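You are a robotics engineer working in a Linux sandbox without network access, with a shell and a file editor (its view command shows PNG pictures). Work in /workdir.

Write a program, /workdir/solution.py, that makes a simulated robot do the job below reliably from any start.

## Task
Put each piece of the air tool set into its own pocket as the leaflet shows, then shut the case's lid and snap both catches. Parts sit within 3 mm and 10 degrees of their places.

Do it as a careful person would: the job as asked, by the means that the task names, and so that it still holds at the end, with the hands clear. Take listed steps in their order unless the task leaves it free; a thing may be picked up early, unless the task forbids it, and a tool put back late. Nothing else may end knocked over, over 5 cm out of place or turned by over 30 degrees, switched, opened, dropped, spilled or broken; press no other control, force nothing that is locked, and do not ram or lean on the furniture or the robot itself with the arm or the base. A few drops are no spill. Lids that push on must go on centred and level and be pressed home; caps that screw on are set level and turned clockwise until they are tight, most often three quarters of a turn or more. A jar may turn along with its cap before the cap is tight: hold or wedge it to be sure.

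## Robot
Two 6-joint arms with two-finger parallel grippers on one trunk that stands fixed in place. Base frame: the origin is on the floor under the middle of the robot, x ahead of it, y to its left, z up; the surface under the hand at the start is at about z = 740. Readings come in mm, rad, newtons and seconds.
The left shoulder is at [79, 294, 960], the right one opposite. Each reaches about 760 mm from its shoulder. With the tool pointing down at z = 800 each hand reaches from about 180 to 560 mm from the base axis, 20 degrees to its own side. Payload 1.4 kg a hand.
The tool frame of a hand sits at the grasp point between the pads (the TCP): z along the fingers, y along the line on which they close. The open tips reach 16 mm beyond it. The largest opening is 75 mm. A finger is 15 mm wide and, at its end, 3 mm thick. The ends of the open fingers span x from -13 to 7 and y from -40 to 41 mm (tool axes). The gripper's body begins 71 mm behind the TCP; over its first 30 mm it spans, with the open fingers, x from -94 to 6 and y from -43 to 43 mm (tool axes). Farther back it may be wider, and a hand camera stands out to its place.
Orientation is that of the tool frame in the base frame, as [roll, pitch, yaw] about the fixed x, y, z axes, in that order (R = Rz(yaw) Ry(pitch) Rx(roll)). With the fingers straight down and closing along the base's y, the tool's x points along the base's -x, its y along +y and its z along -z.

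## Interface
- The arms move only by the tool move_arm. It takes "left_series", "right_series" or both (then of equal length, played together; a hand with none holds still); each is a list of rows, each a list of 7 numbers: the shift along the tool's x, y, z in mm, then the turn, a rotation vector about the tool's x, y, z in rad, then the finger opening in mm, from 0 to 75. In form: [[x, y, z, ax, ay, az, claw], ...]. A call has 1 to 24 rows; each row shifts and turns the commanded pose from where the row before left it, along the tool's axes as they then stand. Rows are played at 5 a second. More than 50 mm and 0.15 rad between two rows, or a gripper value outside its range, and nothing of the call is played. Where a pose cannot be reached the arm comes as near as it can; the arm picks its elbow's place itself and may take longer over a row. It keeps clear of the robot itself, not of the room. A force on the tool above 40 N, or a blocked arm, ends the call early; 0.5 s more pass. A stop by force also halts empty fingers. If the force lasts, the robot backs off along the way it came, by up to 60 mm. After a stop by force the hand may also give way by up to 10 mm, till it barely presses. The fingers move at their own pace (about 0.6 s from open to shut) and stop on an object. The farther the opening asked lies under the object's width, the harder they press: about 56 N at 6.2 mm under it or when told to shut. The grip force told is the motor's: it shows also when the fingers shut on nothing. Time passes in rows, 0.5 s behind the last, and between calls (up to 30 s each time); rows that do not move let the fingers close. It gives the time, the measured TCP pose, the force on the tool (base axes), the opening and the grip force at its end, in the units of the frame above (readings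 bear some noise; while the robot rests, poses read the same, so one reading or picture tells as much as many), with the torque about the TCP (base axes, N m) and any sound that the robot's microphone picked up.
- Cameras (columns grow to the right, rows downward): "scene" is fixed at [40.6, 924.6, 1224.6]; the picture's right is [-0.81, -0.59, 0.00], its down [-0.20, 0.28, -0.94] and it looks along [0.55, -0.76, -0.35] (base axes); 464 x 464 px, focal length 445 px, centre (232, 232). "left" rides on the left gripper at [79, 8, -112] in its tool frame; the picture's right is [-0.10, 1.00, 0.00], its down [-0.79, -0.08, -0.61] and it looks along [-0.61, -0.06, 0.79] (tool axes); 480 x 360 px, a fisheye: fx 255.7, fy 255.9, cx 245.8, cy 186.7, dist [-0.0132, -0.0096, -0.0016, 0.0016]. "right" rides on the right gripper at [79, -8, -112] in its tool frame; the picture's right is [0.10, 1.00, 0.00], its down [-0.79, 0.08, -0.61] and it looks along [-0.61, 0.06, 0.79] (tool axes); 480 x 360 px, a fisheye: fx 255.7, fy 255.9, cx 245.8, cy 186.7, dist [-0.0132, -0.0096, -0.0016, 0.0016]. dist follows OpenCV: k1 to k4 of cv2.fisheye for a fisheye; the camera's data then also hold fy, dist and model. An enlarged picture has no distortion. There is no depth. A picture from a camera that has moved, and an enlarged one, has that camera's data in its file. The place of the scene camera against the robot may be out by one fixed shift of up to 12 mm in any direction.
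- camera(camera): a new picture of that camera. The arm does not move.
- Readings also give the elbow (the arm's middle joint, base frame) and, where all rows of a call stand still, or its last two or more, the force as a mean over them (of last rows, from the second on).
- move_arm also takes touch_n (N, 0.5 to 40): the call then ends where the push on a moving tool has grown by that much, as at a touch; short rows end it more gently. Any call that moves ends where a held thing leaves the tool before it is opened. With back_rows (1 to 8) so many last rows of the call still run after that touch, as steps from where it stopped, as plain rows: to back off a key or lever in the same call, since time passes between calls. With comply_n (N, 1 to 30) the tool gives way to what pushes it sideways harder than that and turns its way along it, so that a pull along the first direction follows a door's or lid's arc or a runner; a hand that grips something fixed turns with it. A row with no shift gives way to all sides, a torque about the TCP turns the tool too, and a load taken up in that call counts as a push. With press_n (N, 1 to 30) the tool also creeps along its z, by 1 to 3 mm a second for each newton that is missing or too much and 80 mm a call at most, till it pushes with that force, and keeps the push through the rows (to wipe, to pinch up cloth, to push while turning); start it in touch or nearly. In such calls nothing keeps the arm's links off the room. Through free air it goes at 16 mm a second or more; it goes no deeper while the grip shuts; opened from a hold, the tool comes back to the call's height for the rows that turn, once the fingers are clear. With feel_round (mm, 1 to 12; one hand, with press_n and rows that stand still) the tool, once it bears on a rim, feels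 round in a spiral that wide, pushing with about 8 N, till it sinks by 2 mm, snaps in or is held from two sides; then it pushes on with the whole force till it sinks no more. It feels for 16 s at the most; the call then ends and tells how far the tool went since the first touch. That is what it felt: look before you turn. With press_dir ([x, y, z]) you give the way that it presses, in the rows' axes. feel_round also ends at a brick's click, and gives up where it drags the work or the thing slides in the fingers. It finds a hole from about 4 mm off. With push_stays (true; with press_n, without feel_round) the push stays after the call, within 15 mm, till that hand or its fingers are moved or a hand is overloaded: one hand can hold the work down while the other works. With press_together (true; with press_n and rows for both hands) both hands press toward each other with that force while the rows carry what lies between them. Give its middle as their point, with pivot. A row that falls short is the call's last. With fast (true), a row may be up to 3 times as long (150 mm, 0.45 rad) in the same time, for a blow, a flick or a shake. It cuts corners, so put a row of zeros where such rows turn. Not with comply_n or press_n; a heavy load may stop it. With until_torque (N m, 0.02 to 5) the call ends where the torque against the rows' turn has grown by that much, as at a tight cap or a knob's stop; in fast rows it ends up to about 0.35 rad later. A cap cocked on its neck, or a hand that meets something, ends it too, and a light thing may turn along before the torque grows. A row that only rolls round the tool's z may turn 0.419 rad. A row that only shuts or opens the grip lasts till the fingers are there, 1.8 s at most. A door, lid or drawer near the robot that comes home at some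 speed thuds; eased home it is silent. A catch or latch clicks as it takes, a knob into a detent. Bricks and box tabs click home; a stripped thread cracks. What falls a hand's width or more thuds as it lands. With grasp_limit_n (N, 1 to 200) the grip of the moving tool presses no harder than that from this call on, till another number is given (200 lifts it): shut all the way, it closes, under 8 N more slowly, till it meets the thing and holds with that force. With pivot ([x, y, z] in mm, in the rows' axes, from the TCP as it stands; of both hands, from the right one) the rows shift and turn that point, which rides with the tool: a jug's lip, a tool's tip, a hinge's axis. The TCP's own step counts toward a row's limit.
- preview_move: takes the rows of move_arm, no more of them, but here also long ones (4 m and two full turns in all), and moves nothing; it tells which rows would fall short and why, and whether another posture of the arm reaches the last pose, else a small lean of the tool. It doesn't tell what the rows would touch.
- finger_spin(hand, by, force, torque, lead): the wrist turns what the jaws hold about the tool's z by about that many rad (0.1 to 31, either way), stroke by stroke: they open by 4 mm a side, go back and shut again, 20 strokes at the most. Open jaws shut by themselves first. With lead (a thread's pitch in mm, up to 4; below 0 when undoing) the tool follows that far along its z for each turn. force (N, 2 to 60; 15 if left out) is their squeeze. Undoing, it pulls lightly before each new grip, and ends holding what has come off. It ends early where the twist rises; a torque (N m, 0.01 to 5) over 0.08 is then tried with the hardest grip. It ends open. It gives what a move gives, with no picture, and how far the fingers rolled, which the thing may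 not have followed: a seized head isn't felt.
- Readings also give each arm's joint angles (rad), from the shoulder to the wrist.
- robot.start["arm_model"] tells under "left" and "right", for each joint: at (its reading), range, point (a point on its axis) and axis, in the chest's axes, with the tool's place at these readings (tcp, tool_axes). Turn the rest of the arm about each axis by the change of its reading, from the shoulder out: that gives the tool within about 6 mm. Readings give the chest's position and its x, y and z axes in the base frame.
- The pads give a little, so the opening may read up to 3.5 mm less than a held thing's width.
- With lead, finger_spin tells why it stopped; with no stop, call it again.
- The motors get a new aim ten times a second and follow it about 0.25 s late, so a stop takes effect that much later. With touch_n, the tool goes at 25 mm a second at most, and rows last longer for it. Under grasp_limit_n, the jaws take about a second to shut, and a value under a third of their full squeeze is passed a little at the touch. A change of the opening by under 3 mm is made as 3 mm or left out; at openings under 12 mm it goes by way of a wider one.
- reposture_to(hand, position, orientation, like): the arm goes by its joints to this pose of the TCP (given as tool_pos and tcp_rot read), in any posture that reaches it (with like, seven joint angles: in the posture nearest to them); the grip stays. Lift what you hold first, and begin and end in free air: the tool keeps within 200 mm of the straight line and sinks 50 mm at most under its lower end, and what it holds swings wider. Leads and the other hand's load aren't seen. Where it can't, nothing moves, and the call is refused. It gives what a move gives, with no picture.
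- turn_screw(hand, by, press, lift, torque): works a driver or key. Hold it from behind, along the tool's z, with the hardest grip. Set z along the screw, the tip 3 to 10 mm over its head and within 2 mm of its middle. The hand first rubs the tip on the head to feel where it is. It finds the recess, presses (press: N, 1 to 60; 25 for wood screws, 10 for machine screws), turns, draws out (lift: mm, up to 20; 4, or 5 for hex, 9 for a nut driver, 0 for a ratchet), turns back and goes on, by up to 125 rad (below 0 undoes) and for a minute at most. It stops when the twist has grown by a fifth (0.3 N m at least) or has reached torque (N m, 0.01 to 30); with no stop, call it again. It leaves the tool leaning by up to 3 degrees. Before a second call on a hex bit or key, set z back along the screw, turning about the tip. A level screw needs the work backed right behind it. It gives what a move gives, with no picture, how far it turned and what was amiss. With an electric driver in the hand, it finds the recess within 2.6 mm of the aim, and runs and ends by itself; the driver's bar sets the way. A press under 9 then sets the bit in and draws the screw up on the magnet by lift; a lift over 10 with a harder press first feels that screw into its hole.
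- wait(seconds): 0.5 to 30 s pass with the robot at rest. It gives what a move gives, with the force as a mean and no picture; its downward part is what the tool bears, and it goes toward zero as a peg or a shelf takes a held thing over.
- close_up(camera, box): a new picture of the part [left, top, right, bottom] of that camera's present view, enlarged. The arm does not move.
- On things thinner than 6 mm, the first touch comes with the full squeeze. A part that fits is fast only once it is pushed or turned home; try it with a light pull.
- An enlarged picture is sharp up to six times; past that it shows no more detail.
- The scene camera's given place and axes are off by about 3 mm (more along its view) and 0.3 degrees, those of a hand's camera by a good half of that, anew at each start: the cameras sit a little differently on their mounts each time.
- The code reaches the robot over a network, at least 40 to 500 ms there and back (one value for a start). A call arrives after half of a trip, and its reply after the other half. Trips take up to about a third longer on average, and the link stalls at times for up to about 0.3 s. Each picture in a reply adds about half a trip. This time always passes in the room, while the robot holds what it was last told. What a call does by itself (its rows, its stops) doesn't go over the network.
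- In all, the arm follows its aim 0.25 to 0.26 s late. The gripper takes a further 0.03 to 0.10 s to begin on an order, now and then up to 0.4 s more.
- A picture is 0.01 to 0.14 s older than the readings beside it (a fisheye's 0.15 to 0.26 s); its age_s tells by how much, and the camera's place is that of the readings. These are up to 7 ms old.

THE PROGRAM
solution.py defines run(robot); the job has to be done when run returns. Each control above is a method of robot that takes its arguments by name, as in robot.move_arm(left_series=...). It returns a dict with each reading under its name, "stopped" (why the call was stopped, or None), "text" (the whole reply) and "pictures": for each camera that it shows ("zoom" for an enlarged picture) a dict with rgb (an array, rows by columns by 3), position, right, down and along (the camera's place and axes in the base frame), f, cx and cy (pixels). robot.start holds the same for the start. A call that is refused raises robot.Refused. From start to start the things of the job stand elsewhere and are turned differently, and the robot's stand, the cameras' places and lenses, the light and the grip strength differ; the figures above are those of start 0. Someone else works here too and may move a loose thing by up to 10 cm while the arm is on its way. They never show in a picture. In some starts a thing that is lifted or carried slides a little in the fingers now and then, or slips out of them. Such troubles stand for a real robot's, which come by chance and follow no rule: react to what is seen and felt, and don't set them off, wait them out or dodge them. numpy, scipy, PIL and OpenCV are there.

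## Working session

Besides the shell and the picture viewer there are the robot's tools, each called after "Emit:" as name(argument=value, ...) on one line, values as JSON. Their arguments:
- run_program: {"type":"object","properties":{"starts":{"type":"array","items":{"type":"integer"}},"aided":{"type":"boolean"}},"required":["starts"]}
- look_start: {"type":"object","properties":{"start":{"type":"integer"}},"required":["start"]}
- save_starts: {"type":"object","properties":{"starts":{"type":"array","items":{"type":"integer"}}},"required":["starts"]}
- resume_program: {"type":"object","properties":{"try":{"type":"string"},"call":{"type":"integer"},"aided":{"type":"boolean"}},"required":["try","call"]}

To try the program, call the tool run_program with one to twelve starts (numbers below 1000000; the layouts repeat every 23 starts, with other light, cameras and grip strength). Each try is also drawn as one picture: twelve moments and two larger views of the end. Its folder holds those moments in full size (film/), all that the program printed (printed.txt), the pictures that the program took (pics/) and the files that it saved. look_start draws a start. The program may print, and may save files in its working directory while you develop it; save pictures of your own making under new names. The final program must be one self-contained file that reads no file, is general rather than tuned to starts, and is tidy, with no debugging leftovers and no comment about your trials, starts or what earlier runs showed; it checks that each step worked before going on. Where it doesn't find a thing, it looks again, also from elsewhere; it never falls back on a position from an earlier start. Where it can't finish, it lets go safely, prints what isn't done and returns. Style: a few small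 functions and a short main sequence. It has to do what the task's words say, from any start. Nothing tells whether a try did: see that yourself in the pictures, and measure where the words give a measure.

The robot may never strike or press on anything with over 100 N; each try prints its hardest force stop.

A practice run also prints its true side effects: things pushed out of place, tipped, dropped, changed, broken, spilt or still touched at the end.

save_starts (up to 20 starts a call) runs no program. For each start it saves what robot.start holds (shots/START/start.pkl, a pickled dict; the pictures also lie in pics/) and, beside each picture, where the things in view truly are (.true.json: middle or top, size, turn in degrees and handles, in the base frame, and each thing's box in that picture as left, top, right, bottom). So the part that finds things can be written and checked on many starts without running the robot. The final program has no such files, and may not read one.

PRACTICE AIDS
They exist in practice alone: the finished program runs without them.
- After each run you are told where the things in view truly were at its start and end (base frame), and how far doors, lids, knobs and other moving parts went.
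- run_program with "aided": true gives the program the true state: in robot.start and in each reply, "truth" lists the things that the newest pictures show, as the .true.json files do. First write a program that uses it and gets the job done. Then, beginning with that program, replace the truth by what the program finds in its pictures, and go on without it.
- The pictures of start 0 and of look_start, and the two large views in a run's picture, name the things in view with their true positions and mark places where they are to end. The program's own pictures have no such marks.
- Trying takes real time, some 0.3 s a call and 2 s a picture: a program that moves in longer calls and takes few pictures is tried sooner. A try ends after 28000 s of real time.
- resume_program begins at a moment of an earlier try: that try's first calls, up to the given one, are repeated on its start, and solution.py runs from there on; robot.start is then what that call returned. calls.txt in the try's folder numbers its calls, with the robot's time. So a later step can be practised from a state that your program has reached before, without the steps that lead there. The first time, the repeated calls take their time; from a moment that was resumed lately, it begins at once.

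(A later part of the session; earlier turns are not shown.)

Emit:
run_program(starts=[0])

```text
start 0: the program ran to its end; ended at 170 s after 82 calls; force stops 0; side effects: none; picture: runs/014_start0/film.png
truly, at the start (base frame, mm): blow gun middle [572.0, 222.0, 751.0], turned -126.0 degrees; dial gauge middle [402.0, -404.0, 752.0], turned -106.0 degrees; thread tape roll middle [334.0, -261.0, 749.0], turned 45.0 degrees; tire chuck middle [381.0, 187.0, 749.0], turned -83.0 degrees; quick coupler middle [438.0, -474.0, 762.0], turned -139.0 degrees; hex reducer middle [502.0, -338.0, 755.0], turned -112.0 degrees; quick coupler middle [422.0, -235.0, 762.0], turned 79.0 degrees; hex reducer middle [388.0, -562.0, 755.0], turned -29.0 degrees; steel nipple middle [533.0, -224.0, 760.0], turned 174.0 degrees; steel nipple middle [477.0, -286.0, 760.0], turned 15.0 degrees; steel nipple middle [352.0, -470.0, 760.0], turned -169.0 degrees; tee connector middle [309.0, 181.0, 748.0], turned -68.0 degrees; elbow connector middle [483.0, 343.0, 748.0], turned 121.0 degrees; straight connector middle [313.0, 79.0, 748.0], turned 123.0 degrees; left case catch middle [346.0, 35.0, 757.0], turned to 60.0 degrees (shut 0.0, open 60.0); air tool case middle [452.0, -50.0, 752.0], turned -90.0 degrees
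truly, at the end (base frame, mm): blow gun middle [572.0, 222.0, 751.0], turned -126.0 degrees; dial gauge middle [402.0, -404.0, 752.0], turned -106.0 degrees; thread tape roll middle [334.0, -261.0, 749.0], turned 45.0 degrees; tire chuck middle [381.0, 187.0, 749.0], turned -83.0 degrees; quick coupler middle [438.0, -474.0, 762.0], turned -139.0 degrees; hex reducer middle [502.0, -338.0, 755.0], turned -112.0 degrees; quick coupler middle [422.0, -235.0, 762.0], turned 79.0 degrees; hex reducer middle [388.0, -562.0, 755.0], turned -29.0 degrees; steel nipple middle [533.0, -224.0, 760.0], turned 174.0 degrees; steel nipple middle [477.0, -286.0, 760.0], turned 15.0 degrees; steel nipple middle [352.0, -470.0, 760.0], turned -169.0 degrees; tee connector middle [309.0, 181.0, 748.0], turned -68.0 degrees; elbow connector middle [483.0, 343.0, 748.0], turned 121.0 degrees; straight connector middle [426.0, 48.0, 767.0], turned 90.0 degrees; left case catch middle [346.0, 35.0, 757.0], turned to 60.0 degrees (shut 0.0, open 60.0); leaflet middle [859.0, 367.0, 873.0], turned -89.0 degrees
truly, parts that move: left case catch turns from 0 (shut) to 60 (open) degrees: 60 at the start, 60 to 60 on the way, 60 at the end; right case catch turns from 0 (shut) to 60 (open) degrees: 60 at the start, 60 to 60 on the way, 60 at the end; clear case lid turns from 0 (shut) to 108 (open) degrees: 108 at the start, 108 to 108 on the way, 108 at the end
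Traceback (most recent call last):
  File "/workdir/dev/hook.py", line 43, in run
    try: fn(Spy(robot))
         ~~^^^^^^^^^^^^
  File "/workdir/dev/t_a.py", line 18, in run
    grasp,place=best_transfer(site,part,over_pocket(site,kind,seat),[arm])
    ^^^^^^^^^^^
TypeError: cannot unpack non-iterable NoneType object

real 122.16 cpu 55.17 calls 82 pics 41
```

```bash
cd /workdir; ls; wc -l src/*.py dev/*.py; cat runs/014_start0/notes.txt; cat runs/014_start0/printed.txt | tail -30
```

```text
build.py
dev
pics
runs
shots
solution.py
src
start0
tmp
    81 src/a_base.py
   227 src/b_models.py
   242 src/c_vision.py
   148 src/d_arm.py
   193 src/e_plan.py
    46 src/f_find.py
    79 src/g_grasp.py
    83 src/h_handle.py
    44 dev/calib.py
    57 dev/casefit.py
    35 dev/data.py
    18 dev/det.py
    80 dev/hook.py
   110 dev/lib.py
  1098 dev/main.py
    67 dev/shapefit.py
    26 dev/t_a.py
    28 dev/t_data.py
    13 dev/t_fric.py
    15 dev/t_lid.py
  2690 total
[59] [('tape r', [333.0, -258.0]), ('dial g', [403.0, -400.0]), ('blow g', [552.0, 236.0]), ('hex re', [501.0, -332.0]), ('hex re', [393.0, -561.0]), ('tee co', [295.0, 188.0]), ('quick ', [419.0, -231.0]), ('quick ', [440.0, -470.0]), ('elbow ', [464.0, 353.0]), ('straig', [302.0, 86.0]), ('tire c', [363.0, 197.0]), ('steel ', [527.0, -219.0]), ('steel ', [358.0, -467.0]), ('steel ', [475.0, -280.0])]
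[59] checkpoint cal 59
[59] plan straight connector 1 0.08
[62]   again [-0.3 -4.6  0.4 -0.4 -0.1 -0.5]
[62] PICK straight connector left [303.9  82.  747.9] yaw -56 pitch 0 w 16.40
[65]   lowered None [ 0.2 -0.4  1. ]
[68]   load pic 36 met 0.93 gap 15.90 grip [ 1.5 -0.2 -0.6 -0.9  0.4 -0.1]
[70]   load pic 37 met 0.91 gap 15.90 grip [ 1.7 -0.1 -1.3 -0.5  0.9  0.8]
[70]   pocket met 0.90 miss [ 1.1  1.5 24.8  0.5  0.4 -0.6] depth 20.75 F [-5.7  4.2 -0.1] case [-1.2 -0.  -0.1 -0.1 -0.  -0.1]
[72]   load pic 38 met 0.95 gap 15.90 grip [ 1.3 -0.4 -0.9 -1.7  1.8 -0.2]
[72]   pocket met 0.87 miss [ 0.5  1.8  4.4  1.4 -1.3  1.2] depth 0.41 F [-0.8  0.5  3.2] case [-1.7 -0.7 -0.6 -0.2 -0.  -0.2]
[75]   load pic 39 met 0.91 gap 15.90 grip [ 1.4 -0.7 -0.9 -2.9  1.7 -0.2]
[75]   pocket met 0.88 miss [ 1.4  0.   1.5  0.1 -1.4 -0. ] depth -2.51 F [ 0.8 -2.2  3.3] case [-1.9 -0.6 -0.6 -0.2 -0.  -0.2]
[79]   SEAT 0.72 0.99 [ 0.9 -1.4 -2.9  3.5 -0.1  0.1]
[79] plan elbow connector 1 0.10
[82]   again [-0.1  5.6  2.2  0.1 -0.2  5.2]
[82] Traceback (most recent call last):
  File "/workdir/dev/hook.py", line 43, in run
    try: fn(Spy(robot))
         ~~^^^^^^^^^^^^
  File "/workdir/dev/t_a.py", line 18, in run
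    grasp,place=best_transfer(site,part,over_pocket(site,kind,seat),[arm])
    ^^^^^^^^^^^
TypeError: cannot unpack non-iterable NoneType object

[82] real 122.16 cpu 55.17 calls 82 pics 41
Traceback (most recent call last):
  File "/workdir/dev/hook.py", line 43, in run
    try: fn(Spy(robot))
         ~~^^^^^^^^^^^^
  File "/workdir/dev/t_a.py", line 18, in run
    grasp,place=best_transfer(site,part,over_pocket(site,kind,seat),[arm])
    ^^^^^^^^^^^
TypeError: cannot unpack non-iterable NoneType object

real 122.16 cpu 55.17 calls 82 pics 41
```

```bash
cd /workdir; cat src/a_base.py src/b_models.py
```

```text
"""Pack the air tool set into its case, shut the lid and snap both catches.

Lengths are in mm. A pose is a 4 x 4 matrix, in the base frame unless its use says otherwise.
"""
import itertools
from dataclasses import dataclass, field

import cv2
import numpy as np
from numpy.linalg import inv, norm
from scipy import fft
from scipy.ndimage import map_coordinates
from scipy.optimize import least_squares
from scipy.spatial import ConvexHull
from scipy.spatial.transform import Rotation

TABLE = 740.0
X, Y, Z = np.eye(3)


class Trouble(Exception):
    """A step did not go as planned."""


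# ---------------------------------------------------------------- geometry

def pose(shift=(0, 0, 0), turn=(0, 0, 0)):
    """A pose from a shift and a rotation vector in radians."""
    T = np.eye(4)
    T[:3, :3] = cv2.Rodrigues(np.array(turn, float))[0]
    T[:3, 3] = shift
    return T


def turned(axis, degrees):
    return pose(turn=axis * np.radians(degrees))


def apply(T, points):
    return np.asarray(points, float) @ T[:3, :3].T + T[:3, 3]


def twist(T):
    """The shift and the rotation vector of a pose, as six numbers."""
    return np.r_[T[:3, 3], cv2.Rodrigues(T[:3, :3])[0].ravel()]


def blend(A, B, share):
    """The pose that share of the straight way from A to B."""
    step = twist(inv(A) @ B) * share
    return A @ pose(step[:3], step[3:])


def distance(A, B):
    return norm(A[:3, 3] - B[:3, 3])


def heading(T):
    return np.degrees(np.arctan2(T[1, 0], T[0, 0]))


def tilt(T):
    return np.degrees(np.arccos(np.clip(T[2, 2], -1, 1)))


def unit(vectors):
    return vectors / (norm(vectors, axis=-1, keepdims=True) + 1e-12)


def ramp(value, low, high):
    return np.clip((value - low) / (high - low), 0, 1)


def hand(point, yaw=0, pitch=0):
    """A tool pose with level jaws. Pitch 0 points the fingers down, a negative one tips them toward the yaw."""
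    return pose(point) @ turned(Z, yaw) @ turned(Y, 180 + pitch)


def raised(T, height):
    return pose(Z * height) @ T


# ---------------------------------------------------------------- shapes of the gripper, the case and the parts

BLACK, BLUE, BRASS, GREY, HOLE = range(5)


def circle(radius, centre=(0, 0), sides=32, first=0, last=360):
    angles = np.radians(np.linspace(first, last, sides, endpoint=last - first < 360))
    return centre + radius * np.c_[np.cos(angles), np.sin(angles)]


def prism(outline, low, high):
    return np.array([(x, y, z) for x, y in outline for z in (low, high)])


def block(xs, ys, zs):
    return np.array(list(itertools.product(xs, ys, zs)), float)


def post(radius, low, high, top_radius=None, sides=32):
    """An upright cylinder or cone."""
    ends = (radius, low), (top_radius or radius, high)
    return np.array([(x, y, z) for r, z in ends for x, y in circle(r, sides=sides)])


def rod(radius, start, end, height, yaw=0):
    """A lying cylinder that runs outward along the yaw."""
    return apply(raised(turned(Z, yaw), height) @ turned(Y, 90), post(radius, start, end, sides=24))


def rounded(solid, radius):
    """A solid grown by a ball."""
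    points = (solid[:, None] + radius * unit(block(*[(-1, 0, 1)] * 3))).reshape(-1, 3)
    return points[ConvexHull(points).vertices]


def skin(solid, step):
    """Points spread over the surface of a convex solid."""
    points = []
    for corners in solid[ConvexHull(solid).simplices]:
        n = int(norm(corners - np.roll(corners, 1, 0), axis=1).max() / step) + 1
        points += [np.array([i, j, n - i - j]) @ corners / n for i in range(n + 1) for j in range(n + 1 - i)]
    points = np.array(points)
    return np.vstack([solid, points[np.unique(np.round(points / step), axis=0, return_index=True)[1]]])


class Shape:
    """A thing made of coloured convex solids."""

    def __init__(self, *pieces):
        self.colours = np.array([colour for colour, _ in pieces])
        self.solids = [solid for _, solid in pieces]
        self.points = np.vstack(self.solids)
        self.low, self.high = self.points.min(0), self.points.max(0)
        self.middle = (self.low + self.high) / 2
        planes = [np.unique(ConvexHull(solid).equations.round(4), axis=0) for solid in self.solids]
        self.planes = np.vstack(planes)
        self.firsts = np.cumsum([0] + [len(p) for p in planes[:-1]])

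    def apart(self, points):
        """Roughly how far the nearest of the points lies outside."""
        return np.maximum.reduceat(points @ self.planes[:, :3].T + self.planes[:, 3], self.firsts, axis=1).min()

    def cast(self, eye, targets):
        """The first solid on each ray (-1 for none) and its depth, which is 1 at the target."""
        along = (targets - eye) @ self.planes[:, :3].T + 1e-9
        cut = -(self.planes[:, :3] @ eye + self.planes[:, 3]) / along
        enter = np.maximum.reduceat(np.where(along < 0, cut, 0), self.firsts, axis=1)
        leave = np.minimum.reduceat(np.where(along > 0, cut, np.inf), self.firsts, axis=1)
        depth = np.where(enter < leave, enter, np.inf)
        return np.where(np.isfinite(depth.min(1)), depth.argmin(1), -1), depth.min(1)

    def edges(self, eye):
        """Points, tangents and outward normals of the outlines and colour borders that show from the eye."""
        sight = unit(self.middle - eye)
        across = np.linalg.svd(sight[None])[2][1:].T
        step = norm(self.high - self.low) / 70
        points, tangents, normals, owners = [], [], [], []
        for index, solid in enumerate(self.solids):
            flat = (solid - eye) @ across / ((solid - eye) @ sight)[:, None] * norm(self.middle - eye)
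            loop = cv2.convexHull(flat.astype(np.float32), returnPoints=False).ravel()
            loop = np.r_[loop, loop[0]]
            run = np.r_[0, np.cumsum(norm(np.diff(flat[loop], axis=0), axis=1))]
            at = np.interp(np.arange(step / 2, run[-1], step), run, np.arange(len(loop)))
            a, b = solid[loop[at.astype(int)]], solid[loop[at.astype(int) + 1]]
            normal = unit(np.cross(b - a, a - eye))
            points.append(a + (b - a) * (at % 1)[:, None])
            tangents.append(unit(b - a))
            normals.append(normal * np.sign(np.sum(normal * (a - solid.mean(0)), 1))[:, None])
            owners.append(np.full(len(at), index))
        points, tangents, normals, owners = map(np.concatenate, (points, tangents, normals, owners))
        inside, outside = (self.cast(eye, points + normals * side)[0] for side in (-0.25, 0.5))
        shows = (inside == owners) & ((outside < 0) | (self.colours[outside] != self.colours[owners]))
        return points[shows], tangents[shows], normals[shows]


# The gripper, in the tool frame. The finger is the one on the +y side, with the jaws shut.
FINGER = [np.vstack([block(xs, (0, thick), [z]) for xs, thick, z in levels]) for levels in (
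    (((-6.5, 4.7), 2.2, 16), ((-18.5, 5.3), 4, 4), ((-33, 5.5), 7, -12)),
    (((-33, 5.5), 7, -12), ((-55, 6), 17, -37)),
    (((-55, 6), 17, -37), ((-94, 6), 23.5, -52), ((-94, 6), 23.5, -71)))]
PALM = [block((-96, 6), (-43, 43), (-92, -71)), block((-96, -76), (-15, 15), (-110, -90)),
        block((-72, -16), (-28, 28), (-200, -90)), block((-16, 75), (-14, 14), (-129, -117)),
        block((72, 101), (-21, 21), (-135, -106))]
FINGER_SKIN = np.vstack([skin(solid, step) for solid, step in zip(FINGER, (4, 8, 12))])
PALM_SKIN = np.vstack([skin(solid, 14) for solid in PALM])


def both_fingers(points, gap):
    return [(points + Y * gap / 2) * (1, side, 1) for side in (1, -1)]


# The case, in its own frame: the origin is the middle of the foam's top, x points to the hinge and y to the left.
FOAM_HEIGHT = 24.0
HINGE = pose((94, 0, 0))
LID_OPEN = 108.0
CATCHES = [pose((-91, y, -15)) for y in (85, -85)]
FOAM_OUTLINES = [np.array(outline, float) for outline in (
    [(81.8, 138), (81.8, -138), (-81.7, -138), (-81.7, 138)],
    [(68.6, 108.9), (68.6, 63.2), (64.6, 63.2), (64.6, 0.4), (49, 0.4), (49, 63.2), (45, 63.2), (45, 68.7),
     (5.6, 80.3), (-8.6, 104.1), (-8.6, 127.2), (53.7, 113.5)],
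    [(35.4, 66.2), (35.4, 16.3), (16.6, 16.3), (16.6, 31.8), (1.2, 31.8), (1.2, 50.7), (16.6, 50.7), (16.6, 66.2)],
    [(-8.3, 53.8), (-8.3, 19.3), (-27.2, 19.3), (-27.2, 34.9), (-42.6, 34.9), (-42.6, 53.8)],
    [(-20.2, 123.1), (-20.2, 73.3), (-39.1, 73.3), (-39.1, 123.1)],
    [(-51.4, 128.1), (-51.4, 17.3), (-71.7, 17.3), (-71.7, 128.1)],
    [*circle(26.2, (45.9, -37.8), 23, -164.6, 164.6), (-0.7, -30.8), (-0.7, -44.7)],
    circle(25.25, (45.8, -101.8)),
    *(circle(8.05, centre) for centre in ((-43.6, -1.8), (-24.6, -32.8), (-62.5, -32.8))),
    *(circle(12.75, (x, -71.85), 6) for x in (-11.7, -58.5)),
    *(circle(12.65, (x, -111.9)) for x in (-11.7, -58.5)))]

TRAY = Shape((BLACK, block((-87, 101), (-144, 144), (-FOAM_HEIGHT, 1))),
             *((BLACK, apply(catch, block((-33, 6), (-21, 21), (-9, 24)))) for catch in CATCHES))


def foam_edges():
    """Points, tangents and normals along the foam's edges; the normals point into the foam."""
    rows = []
    for index, outline in enumerate(FOAM_OUTLINES):
        inward = np.sign(cv2.contourArea(outline.astype(np.float32), True)) * (-1 if index else 1)
        for a, b in zip(outline, np.roll(outline, -1, 0)):
            n, (tx, ty) = int(norm(b - a) / 2) + 1, unit(b - a)
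            rows += [[(*(a + (b - a) * (i + 0.5) / n), 0), (tx, ty, 0), (-ty * inward, tx * inward, 0)]
                     for i in range(n)]
    return tuple(np.array(rows).transpose(1, 0, 2))


FOAM_EDGES = foam_edges()


def lid_frame(angle):
    """The lid in the case's frame; shut, it has the case's axes, with the origin on the hinge."""
    return HINGE @ turned(Y, angle)


class Kind:
    """A sort of part. Its frame has the case's axes once it is seated, and the origin level with its underside.

    seats are its places in the case. It looks the same every period degrees (0 if round). A grip is the
    pinched spot (x, y), the jaws' heading and the width; the fingertips go down to tip_height.
    """

    def __init__(self, name, seats, depth, period, tip_height, grips, *pieces):
        self.name, self.period, self.tip_height, self.grips, self.depth = name, period, tip_height, grips, depth
        self.seats = [pose((*seat, -depth)) for seat in seats]
        self.shape = Shape(*pieces)
        self.radius = norm(self.shape.high - self.shape.low) / 2
        self.skin = np.vstack([skin(solid, 9)[::3] for solid in self.shape.solids])
        blocks = self.shape.solids if self.radius > 50 else [self.shape.points]
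        self.boxes = [(solid.min(0), solid.max(0)) for solid in blocks]
        self.stances = [(pose(), period)]
        sizes = np.array([np.prod(np.sort(np.ptp(solid, axis=0))[1:]) for solid in self.shape.solids])
        self.areas = np.array([sizes[self.shape.colours == colour].sum() for colour in (BLACK, BLUE, BRASS)])


def connector(*yaws):
    pieces = [(BLACK, rounded(block((-4.4, 4.4), (-4.4, 4.4), (3.85, 12.65)), 3.5))]
    for yaw in yaws:
        pieces += [(BLACK, rod(8.2, 5.5, 20.8, 8.25, yaw)), (BLUE, rod(7.95, 20.8, 24, 8.25, yaw)),
                   (HOLE, rod(3.75, 24, 24.05, 8.25, yaw))]
    return pieces


def all_round(width, step):
    return [(0, 0, yaw, width) for yaw in range(0, 180, step)]


# In the leaflet's order.
KINDS = [
    Kind('straight connector', [(-29.65, 98.2)], 8, 180, 5, [(0, 0, 0, 16.4), (0, 0, 90, 48)], *connector(90, -90)),
    Kind('elbow connector', [(-17.75, 44.2)], 8, 360, 5, [(-8, 0, 0, 32), (0, -8, 90, 32)], *connector(-90, 180)),
    Kind('tee connector', [(26, 41.25)], 8, 360, 5, [(-8, 0, 0, 32), (0, 0, 90, 48)], *connector(90, -90, 180)),
    Kind('tire chuck', [(-61.55, 72.7)], 8, 360, 4.5, [(0, 0, 0, 12)],
         (BRASS, rod(9.1, 39.8, 54.2, 9, 90)), (GREY, rod(6, -36.8, 39.8, 9, 90)), (BLACK, rod(9.1, 36.8, 54.2, 9, -90))),
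    Kind('blow gun', [(56.8, 64.2)], 8, 360, 7, [(-29, 41, 74.5, 23), (0, -7, 0, 13.6)],
         (BLUE, rounded(block((-6.9, 6.9), (3.5, 39.1), (3.5, 18.5)), 3.5)),
         (BLUE, rounded(prism([(-59.3, 42.1), (-59.3, 56.4), (0, 26), (0, 42.2)], 3.5, 18.5), 3.5)),
         (BLACK, prism([(-49.3, 17), (-48.3, 21.6), (-10.5, 5.1), (-10.5, 13.6)], 4.1, 17.9)),
         (GREY, rod(6.8, 0, 10.1, 11, -90)), (GREY, rod(3.9, 10.1, 50.3, 11, -90)),
         (GREY, np.vstack([rod(5.35, 50.3, 58.3, 11, -90), rod(2.8, 58.3, 61.8, 11, -90)]))),
    Kind('steel nipple', [(-24.6, -32.8), (-62.5, -32.8), (-43.6, -1.8)], 8, 60, 11, [(0, 0, 30 + 60 * i, 16.4) for i in range(3)],
         (GREY, post(7.15, 0, 11.1)), (GREY, post(9.5, 11.1, 20.7, sides=6)), (GREY, post(6, 20.7, 26.6)),
         (GREY, post(4, 26.6, 41)), (GREY, np.vstack([post(5.35, 33.1, 34.5), post(4, 31.3, 36.3)])),
         (BLACK, post(2.3, 41, 41.05))),
    Kind('tape roll', [(45.8, -101.8)], 8, 0, 7, all_round(48, 15),
         (BRASS, post(24, 0, 1.3)), (GREY, post(22, 1.3, 16.7)), (BRASS, post(24, 16.7, 18)), (HOLE, post(12.4, 18, 18.05))),
    Kind('dial gauge', [(45.9, -37.8)], 8, 360, 11, all_round(50, 15),
         (BLACK, np.vstack([post(25, 1, 22.8), post(24.1, 0, 24)])), (GREY, post(21.85, 24, 24.05)),
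         (BRASS, block((-36, -24.5), (-5.75, 5.75), (3.5, 15))), (BRASS, rod(4.9, 36, 46.3, 9.2, 180))),
    Kind('hex reducer', [(-11.7, -71.85), (-58.5, -71.85)], 8, 60, 7, [(0, 0, 30 + 60 * i, 20.6) for i in range(3)],
         (BRASS, np.vstack([post(11.95, 0.9, 15.6, sides=6), post(10.75, 0, 16.8, sides=6)])),
         (BRASS, post(6.6, 15.6, 30)), (BLACK, post(3.85, 30, 30.05))),
    Kind('quick coupler', [(-11.7, -111.9), (-58.5, -111.9)], 12, 0, 22, all_round(25.4, 15),
         (BRASS, post(11.35, 0, 20)), (GREY, np.vstack([post(12.7, 20, 40), post(10.5, 43, 44)])),
         (HOLE, post(5.9, 44, 44.05)))]


@dataclass(eq=False)
class Part:
    kind: Kind
    pose: np.ndarray = None     # None while its place is unknown
    seat: np.ndarray = None     # its pose in the case's frame, once it is packed

    @property
    def middle(self):
        return apply(self.pose, self.kind.shape.middle)
```

```bash
cd /workdir; cat src/c_vision.py src/d_arm.py
```

```text
# ---------------------------------------------------------------- pictures

class View:
    """A picture, the true pose of its camera and the things known to stand in the way, as (shape, pose)."""

    def __init__(self, picture, camera, screens=()):
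        self.picture, self.screens = picture, list(screens)
        self.camera, self.eye = camera, camera[:3, 3]
        self.rgb = cv2.GaussianBlur(picture['rgb'].astype(np.float32), (0, 0), 0.7)
        self.size, self.wood = np.array(self.rgb.shape[1::-1]), table_colour(self.rgb)

    def project(self, points):
        """Pixel indices of points; those behind the camera fall far outside."""
        lens = self.picture
        local = apply(inv(self.camera), points)
        flat = local[..., :2] / np.maximum(local[..., 2:], 1e-3)
        if 'dist' in lens:
            angle = np.arctan2(norm(local[..., :2], axis=-1), local[..., 2])[..., None]
            flat = unit(local[..., :2]) * angle * np.polyval([*lens['dist'][::-1], 1], angle ** 2)
        return flat * (lens['f'], lens.get('fy', lens['f'])) + (lens['cx'] - 0.5, lens['cy'] - 0.5)

    def shows(self, points, margin=0):
        """Which of the points lie in the picture with nothing known before them."""
        pixels = self.project(points)
        shown = ((pixels > margin) & (pixels < self.size - 1 - margin)).all(-1)
        for shape, T in self.screens:
            shown[shown] = shape.cast(apply(inv(T), self.eye), apply(inv(T), points[shown]))[1] > 0.99
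        return shown

    def flatten(self, frame, reach, scale):
        """The picture laid on a frame's xy plane, rows along x, and where it is valid."""
        xs, ys = (np.arange(-int(r * scale), int(r * scale) + 1) / scale for r in reach)
        points = apply(frame, np.stack(np.broadcast_arrays(xs[:, None], ys, 0), -1))
        pixels = np.clip(self.project(points), -9, 9999).astype(np.float32)
        spacing = norm(np.diff(pixels[len(xs) // 2, len(ys) // 2:][:2], axis=0))
        smooth = cv2.GaussianBlur(self.rgb, (0, 0), spacing * 0.35) if spacing > 1.8 else self.rgb
        image = cv2.remap(smooth, pixels, None, cv2.INTER_LINEAR, borderMode=cv2.BORDER_REPLICATE)
        seen = self.shows(points[::3, ::3].reshape(-1, 3)).reshape(points[::3, ::3].shape[:2])
        seen = seen.repeat(3, 0).repeat(3, 1)[:len(xs), :len(ys)].astype(np.uint8)
        return image, cv2.erode(seen, np.ones((5, 5))) > 0

    def edge_offsets(self, pixels, normals, span, white):
        """How far along each normal the best edge lies, in pixels, and how distinct it is.

        With white, only a rise to the foam's brightness counts as an edge.
        """
        steps = np.arange(-int(2 * span) - 4, int(2 * span) + 5) / 2
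        spots = (pixels[:, None] + steps[:, None] * normals[:, None]).transpose(2, 0, 1)[::-1]
        line = np.stack([map_coordinates(self.rgb[..., c], spots, order=1, mode='nearest') for c in range(3)], -1)
        change, steps = line[:, 4:] - line[:, :-4], steps[2:-2]
        if white:
            level = np.percentile(line.min(2), 90)
            strength = change[..., 1] / (0.2 * level) * ramp(line[:, 4:].min(2) / level, 0.4, 0.6)
        else:
            strength = norm(change, axis=2) / (0.12 * norm(line[:, 2:-2], axis=2) + 6)
        peaks = (strength[:, 1:-1] >= strength[:, 2:]) & (strength[:, 1:-1] >= strength[:, :-2])
        merit = peaks * np.tanh(strength[:, 1:-1] / 2) * np.exp(-0.7 * (steps[1:-1] / span) ** 2)
        rows, best = np.arange(len(pixels)), merit.argmax(1) + 1
        before, peak, after = (strength[rows, best + i] for i in (-1, 0, 1))
        offsets = steps[best] + np.clip(0.25 * (before - after) / np.minimum(before - 2 * peak + after, -1e-6), -1, 1)
        return offsets, ramp(peak, 0.3, 1) * (merit.max(1) > 0)


def fit(view, shape, guess, slack, spans=(2.5, 1.5, 1, 0.7, 0.5)):
    """Refine the pose of a shape (None for the foam) on its edges; gives the pose and the share of edges met.

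    slack is how far the guess may be off: along and about the axes of its own frame, in mm and degrees.
    """
    centre = pose(shape.middle if shape else (0, 0, 0))
    slack = np.r_[slack[:3], np.radians(slack[3:])]
    moved = lambda x: guess @ centre @ pose(x[:3] * slack[:3], x[3:] * slack[3:]) @ inv(centre)
    x, met = np.zeros(6), 0.0
    for span in spans:
        T = moved(x)
        points, tangents, normals = shape.edges(apply(inv(T), view.eye)) if shape else FOAM_EDGES
        shown = view.shows(apply(T, points + normals), 4) & view.shows(apply(T, points - normals), 4)
        if shown.sum() < 25:
            return T, 0.0
        points, tangents, normals = points[shown], tangents[shown], normals[shown]
        pixels, ahead, beside = (view.project(apply(T, points + way * 0.1)) for way in (0, tangents, normals))
        across = unit(ahead - pixels)[:, ::-1] * (1, -1)
        across *= np.sign(np.sum(across * (beside - pixels), 1))[:, None]
        scale = np.median(norm(beside - pixels, axis=1)) * 10
        offsets, weights = view.edge_offsets(pixels, across, max(span * scale, 1.5), white=not shape)
        miss = lambda x: (np.sum((view.project(apply(moved(x), points)) - pixels) * across, 1) - offsets) / scale
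        slopes = np.array([(miss(x + 0.01 * axis) - miss(x)) / 0.01 for axis in np.eye(6)]).T
        for _ in range(4):
            errors = miss(x)
            trust = slopes.T * weights / (1 + (3 * errors / span) ** 2) * 1500 / len(points)
            x = x - np.linalg.solve(trust @ slopes + np.eye(6), trust @ errors + x)
        met = np.mean(weights * (abs(miss(x)) < 0.3 + 0.6 / scale))
    return moved(x), met


def spot_case(view, guess, reach, yaws, sizes):
    """Rough pose of the case, from the best match of the foam's pattern round the guess."""
    scale = 0.4
    image, seen = view.flatten(guess, np.add(reach, (150, 200)), scale)
    light = image.min(2)
    white = np.where(light > 0.8 * np.percentile(light[seen], 98), 1, -1).astype(np.float32) * seen
    matches = []
    for yaw, size in itertools.product(yaws, sizes):
        stamp = np.zeros((121, 161), np.float32)
        layers = [(FOAM_OUTLINES[0] * 1.15, -1), (FOAM_OUTLINES[0], 1)] + [(o, -1) for o in FOAM_OUTLINES[1:]]
        for outline, value in layers:
            corners = (outline @ turned(Z, yaw)[:2, :2].T * size * scale)[:, ::-1] + (80, 60)
            cv2.fillPoly(stamp, [np.round(corners * 8).astype(np.int32)], value, shift=3)
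        _, score, _, (col, row) = cv2.minMaxLoc(cv2.matchTemplate(white, stamp / size, cv2.TM_CCORR))
        matches.append((score, yaw, size, *(np.array([row + 60.5, col + 80.5]) - np.array(white.shape) / 2) / scale))
    _, yaw, size, x, y = max(matches)
    T = guess @ pose((x, y, 0)) @ turned(Z, yaw)
    T[:3, 3] = view.eye + (T[:3, 3] - view.eye) / size
    return T


def fit_case(view, guess, spans=(3, 2, 1, 0.7, 0.5)):
    return fit(view, None, guess, (20, 20, 20, 6, 6, 6), spans)


# ---------------------------------------------------------------- telling the parts from the table

STAMP = 105     # side of a template, in pixels


def table_colour(rgb):
    pixels = rgb[::4, ::4].reshape(-1, 3) + 1
    warm, red = np.log(pixels[:, 0] / pixels[:, 2]), np.log(pixels[:, 0] / pixels[:, 1])
    wooden = (warm > 0.15) & (warm < 0.8) & (red < 0.35) & (pixels[:, 0] > 70)
    return np.median(pixels[wooden] if wooden.sum() > 200 else pixels, 0)


def colour_maps(image, wood):
    """How black, blue, brassy and grey each pixel is, against the table's colour."""
    level = np.log((image + 8) / (wood + 8))
    warm = level[..., 0] - level[..., 2]
    blue, brass = ramp(-warm, 0.7, 1.1), ramp(warm, 0.2, 0.5)
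    black = ramp(-level.mean(2), 0.65, 1) * (1 - blue) * (1 - brass)
    return np.dstack([black, blue, brass, ramp(-warm, 0.12, 0.28) * (1 - blue) * (1 - black)]).astype(np.float32)


def edge_map(image, full):
    """Edges as vectors at twice their angle, of length 1 from the contrast full on."""
    gx, gy = (cv2.Sobel(image, cv2.CV_32F, *order) / 8 for order in ((1, 0), (0, 1)))
    cosine, sine = (np.einsum('ijk->ij', product) for product in (gx * gx - gy * gy, 2 * gx * gy))
    size = np.hypot(cosine, sine) + 1e-9
    return np.dstack([cosine, sine]) * (ramp(np.sqrt(size), full / 4, full) / size)[..., None]


def picture_maps(view, frame, reach, scale):
    """The four colour maps and the two edge maps of a square on a frame's plane."""
    image, seen = view.flatten(frame, (reach, reach), scale)
    return np.dstack([colour_maps(image, view.wood), edge_map(np.log(image + 15), 0.1)]) * seen[..., None]


def stamp(shape, T, eye, scale):
    """Weights that score picture_maps for a posed shape; T and the eye are in the maps' frame."""
    solids = [apply(T, solid) for solid in shape.solids]
    labels = np.full((STAMP, STAMP), 9, np.uint8)
    for i in np.argsort([-norm(solid.mean(0) - eye) for solid in solids]):
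        flat = (eye + (solids[i] - eye) * eye[2] / (eye[2] - solids[i][:, 2:]))[:, 1::-1] * scale + STAMP // 2
        cv2.fillConvexPoly(labels, cv2.convexHull(np.round(flat * 8).astype(np.int32)), int(shape.colours[i]), shift=3)
    layers = (labels[..., None] == np.arange(5)).astype(np.float32)
    edges = edge_map(cv2.GaussianBlur(layers, (0, 0), 0.7), 0.3)
    inner, outer = (cv2.dilate(np.float32(labels < 9), np.ones((size, size))) for size in (5, 13))
    rim = (outer - inner)[..., None] / np.sum(outer - inner)
    areas = np.sqrt(np.bincount(labels.ravel())[:4], dtype=np.float32)
    return np.dstack([layers[..., :4] / (areas * areas.sum() + 1) - rim, edges / np.sum(edges ** 2)]) / 2


def match(view, shape, poses, play):
    """The best (score, pose) among poses with a common middle, each free to slide level by play."""
    middle = apply(poses[0], shape.middle)
    frame = pose(middle)
    frame[:3, :3] = np.linalg.svd((middle - view.eye)[None])[2][::-1].T
    reach = norm(shape.high - shape.low) / 2 + 0.6 * play + 8
    scale = (STAMP // 2 + 0.01) / reach
    spectrum = fft.rfft2(picture_maps(view, frame, reach, scale), axes=(0, 1))
    shifts = fft.fftfreq(STAMP) * STAMP / scale
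    allowed = np.hypot(shifts[:, None], shifts) <= play
    best = (0, poses[0])
    for T in poses:
        weights = fft.rfft2(stamp(shape, inv(frame) @ T, apply(inv(frame), view.eye), scale), axes=(0, 1))
        scores = fft.irfft2(np.einsum('ijk,ijk->ij', spectrum, weights.conj()), (STAMP, STAMP)) * allowed
        if scores.max() > best[0]:
            row, col = np.unravel_index(scores.argmax(), scores.shape)
            ray = apply(frame, (shifts[row], shifts[col], 0)) - view.eye
            best = scores.max(), pose(view.eye + ray * (middle[2] - view.eye[2]) / ray[2] - middle) @ T
    return best


def resting_poses(kind, stance, period, spot, eye):
    """A kind's poses at every heading, in a stance on the table, where its middle shows at a spot of the table."""
    middle = apply(stance, kind.shape.middle)
    below = eye[:2] + (spot - eye[:2]) * (1 - middle[2] / (eye[2] - TABLE))
    return [pose((*below, TABLE)) @ turned(Z, yaw) @ pose(-middle * (1, 1, 0)) @ stance
            for yaw in np.arange(0, period or 1, min(20, 750 / kind.radius))]


def likely_spots(kind, amounts):
    """Peaks where black, blue, brass and edges (in cells of 3 mm) lie together in enough amounts for a kind."""
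    sigma = 0.65 * kind.radius
    needs = np.r_[kind.areas, 30 * kind.radius]
    near = (cv2.GaussianBlur(amounts, (0, 0), sigma / 3) * 2 * np.pi * sigma ** 2 / (needs + 1))[..., needs > 60]
    peaks = near.prod(2) == cv2.dilate(near.prod(2), np.ones((int(sigma / 3) * 2 + 1,) * 2))
    return np.argwhere(peaks & (near.min(2) > 0.07)) * 3


def candidates(view, centre, reach, kinds, fallen=False):
    """Where in a square of the table the kinds may lie, as (score, kind, pose, view)."""
    maps = picture_maps(view, pose((*centre[:2], TABLE)), reach, 1)
    amounts = cv2.blur(np.dstack([maps[..., :3], norm(maps[..., 4:], axis=2)]), (3, 3))[::3, ::3]
    found = []
    for kind in kinds:
        for spot in likely_spots(kind, amounts) + centre[:2] - reach:
            for stance, period in kind.stances if fallen else kind.stances[:1]:
                poses = resting_poses(kind, stance, period, spot, view.eye)
                score, T = match(view, kind.shape, poses, 0.5 * kind.radius + 6)
                if score > 0.25:
                    found.append((score, kind, T, view))
    return found


def overlap(a, b):
    """Whether two parts seem to lie in the same place."""
    return (a.kind.shape.apart(apply(inv(a.pose), [b.middle])) < 10
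            or b.kind.shape.apart(apply(inv(b.pose), [a.middle])) < 10 or norm(a.middle - b.middle) < 25)


def identify(found, counts):
    """The parts that best explain the candidates, with no more of a kind than counts allows."""
    ranked, parts = [], []
    for score, kind, T, view in found:
        if score > 0.33:
            T, met = fit(view, kind.shape, T, (4, 4, 1, 0.5, 0.5, 10 if kind.period else 0.5))
            if met > 0.45 and score + met > 1.05:
                ranked.append(((score + met) * (kind.areas.sum() + 100) ** 0.12, Part(kind, T)))
    for _, part in sorted(ranked, key=lambda entry: -entry[0]):
        if sum(p.kind is part.kind for p in parts) < counts[part.kind] and not any(overlap(part, p) for p in parts):
            parts.append(part)
    return parts


# ---------------------------------------------------------------- arms

JOINT_RANGE = np.array([(-2.5, 2.9), (-1.45, 1.97), (0.42, 2.95), (-1.45, 1.45), (0.15, 3.0), (-1.98, 1.98)])
SAG = np.radians([0, 0.7, 0.5, 6, -4, 0])                       # bend of each joint per unit of gravity_load
BACKLASH = np.radians([0.155, 0.05, 0.02, 0.03, 0.05, 0.05])    # half the play between a motor and its link
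DRAG = np.radians([0.36, 0.6, 0.45, 0.32, 0.26, 0.3])           # how far a moving link trails its command
LEVER = np.array([450, 450, 350, 240, 170, 70])                 # mm that a joint moves the load per radian
WRIST = np.array([-44, 0, -166.3])                              # where the last two axes meet, in the tool frame


def gravity_load(q):
    forearm = q[1] + q[2] - np.pi / 2
    wrist = 0.153 * np.cos(forearm + q[3])
    elbow = wrist + 0.456 * np.cos(forearm) + 0.112 * np.sin(forearm)
    return np.array([0, elbow + 0.828 * np.sin(q[1]), elbow, wrist, -0.078 * np.cos(q[4]), 0])


def camera_pose(picture):
    axes = np.c_[picture['right'], picture['down'], picture['along']]
    return pose(picture['position'], Rotation.from_matrix(axes).as_rotvec())


class Arm:
    """One arm with its gripper and camera. Joint angles q are true ones; only the motors' are read and commanded."""

    def __init__(self, robot, side):
        self.robot, self.side, self.sign = robot, side, 1 if side == 'left' else -1
        self.base = np.array([60, 300 * self.sign, 960.0])
        self.lens = robot.start['pictures'][side]
        self.given_mount = inv(self.read_pose(robot.start)) @ camera_pose(self.lens)
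        self.errors = np.zeros(12)      # of the joints' zeros and of the camera's mount
        self.motors = self.inverse(self.read_pose(robot.start))
        self.command = self.motors.copy()
        self.play = np.zeros(6)
        self.gap, self.opening = robot.start[side + '_finger_gap'], 75.0
        self.load = None                # the part in the jaws
        self.grip = None                # its pose in the tool frame

    def read_pose(self, reply):
        return pose(reply[self.side + '_tool_pos'],
                    Rotation.from_euler('xyz', reply[self.side + '_tcp_rot']).as_rotvec())

    def frames(self, q):
        """Frames of the elbow, the wrist and the tool."""
        shoulder = pose(self.base, Z * -self.sign * q[0]) @ pose(X * 20, Y * q[1])
        elbow = shoulder @ pose(Z * 264, Y * (q[2] - np.pi / 2))
        wrist = elbow @ pose((245, 0, 60), Y * (q[3] - np.pi / 2))
        flange = wrist @ pose(Z * -74, X * self.sign * (q[4] - np.pi / 2)) @ pose(turn=Z * self.sign * q[5])
        return elbow, wrist, flange @ turned(Y, 180) @ pose(-WRIST)

    def forward(self, q):
        return self.frames(q)[2]

    def inverse(self, T):
        """The joint angles of a tool pose, whatever their ranges; the arm is stretched where it falls short."""
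        wrist = apply(T, WRIST) - self.base
        azimuth = np.arctan2(wrist[1], wrist[0])
        R = pose(turn=Z * -azimuth) @ T * (-1, 1, -1, 1)
        pitch, roll, spin = np.arctan2(R[0, 2], R[2, 2]), np.arcsin(-R[1, 2]), np.arctan2(R[1, 0], R[1, 1])
        out, up = np.hypot(*wrist[:2]) - 20 + 74 * np.sin(pitch), wrist[2] + 74 * np.cos(pitch)
        upper, lower = 264, np.hypot(245, 60)
        bend = np.arccos(np.clip((out ** 2 + up ** 2 - upper ** 2 - lower ** 2) / (2 * upper * lower), -1, 1))
        shoulder = np.arctan2(out, up) - np.arctan2(lower * np.sin(bend), upper + lower * np.cos(bend))
        elbow = bend + np.arctan2(60, 245)
        return np.array([-self.sign * azimuth, shoulder, elbow, pitch + np.pi - shoulder - elbow,
                         np.pi / 2 + self.sign * roll, self.sign * spin])

    def motors_for(self, q):
        return q - self.errors[:6] - SAG * gravity_load(q)

    def room(self, q):
        """The least angle that any joint has left before its stop or the arm's full stretch."""
        motors = self.motors_for(q)
        return min(np.min(motors - JOINT_RANGE[:, 0]), np.min(JOINT_RANGE[:, 1] - motors), q[2] - JOINT_RANGE[2, 0])

    @property
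    def bent(self):
        """The joint angles but for the errors of their zeros."""
        return self.motors + self.play + SAG * gravity_load(self.motors + self.errors[:6])

    @property
    def q(self):
        return self.bent + self.errors[:6]

    @property
    def tool(self):
        return self.forward(self.q)

    @property
    def mount(self):
        return self.given_mount @ pose(self.errors[6:9], self.errors[9:])

    def run(self, commands, still=0, **options):
        """Play commanded motor angles, one a row. Gives why the move stopped early, or None."""
        poses = [self.forward(motors) for motors in (self.command, *commands)]
        rows = [twist(inv(a) @ b) for a, b in zip(poses, poses[1:])] + [np.zeros(6)] * still
        for first in range(0, len(rows), 24):
            series = [[*map(float, row), float(self.opening)] for row in rows[first:first + 24]]
            reply = self.robot.move_arm(**{self.side + '_series': series}, **options)
            if reply['stopped']:
                break
        before, self.motors = self.motors, self.inverse(self.read_pose(reply))
        self.gap, self.force = reply[self.side + '_finger_gap'], np.array(reply[self.side + '_force'])
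        self.play = np.clip(self.play - (self.motors - before), -BACKLASH, BACKLASH)
        self.command = self.motors.copy() if reply['stopped'] else [self.command, *commands][-1]
        return reply['stopped']

    def follow(self, path, pace=35, **options):
        """Go through joint angles with a gentle start and end, in rows of at most pace mm that lead the friction."""
        path = [self.q, *path]
        fine = np.vstack([np.linspace(a, b, 8, endpoint=False) for a, b in zip(path, path[1:])] + path[-1:])
        steps = np.array([twist(inv(a) @ b) for a, b in itertools.pairwise(map(self.forward, fine))])
        run = np.r_[0, np.cumsum(np.maximum(norm(steps[:, :3], axis=1), norm(steps[:, 3:], axis=1) * 320) / pace)]
        rows = np.arange(int(run[-1]) + 3)
        marks = np.cumsum(np.minimum(np.minimum(rows, rows[::-1]) + 1, 3))
        commands, last, lead = [], path[0], self.command - self.motors_for(path[0])
        for q in np.array([np.interp(marks * run[-1] / marks[-1], run, joint) for joint in fine.T]).T:
            last, lead = q, np.clip(lead + 3 * (q - last), -DRAG, DRAG)
            commands.append(self.motors_for(q) + lead)
        return self.run(commands, **options)

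    def line(self, T, pace=15, **options):
        """Move the tool straight to a pose."""
        n = int(distance(self.tool, T) / 15) + 1
        return self.follow([self.inverse(blend(self.tool, T, (i + 1) / n)) for i in range(n)], pace, **options)

    def jaws(self, opening, **options):
        self.opening = float(np.clip(opening, 0, 75))
        return self.run([], still=3, **options)

    def screens(self):
        """The gripper and its load, as things that block the camera's view."""
        solids = PALM[:1] + [finger for solid in FINGER for finger in both_fingers(solid, self.gap)]
        screens = [(Shape(*((BLACK, solid) for solid in solids)), self.tool)]
        return screens + ([(self.load.kind.shape, self.tool @ self.grip)] if self.load else [])

    def look(self, point=None, radius=0):
        """A picture: of the whole view, or enlarged round a point."""
        camera = self.tool @ self.mount
        if point is None:
            return View(self.robot.camera(camera=self.side)['pictures'][self.side], camera, self.screens())
        whole = View(self.lens, camera)
        half = np.clip(self.lens['f'] * np.arctan2(radius, norm(point - whole.eye)), 30, 150)
        middle = np.clip(whole.project(point), half, whole.size - half)
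        box = [int(v) for v in np.r_[middle - half, middle + half]]
        return View(self.robot.close_up(camera=self.side, box=box)['pictures']['zoom'], camera, self.screens())
```

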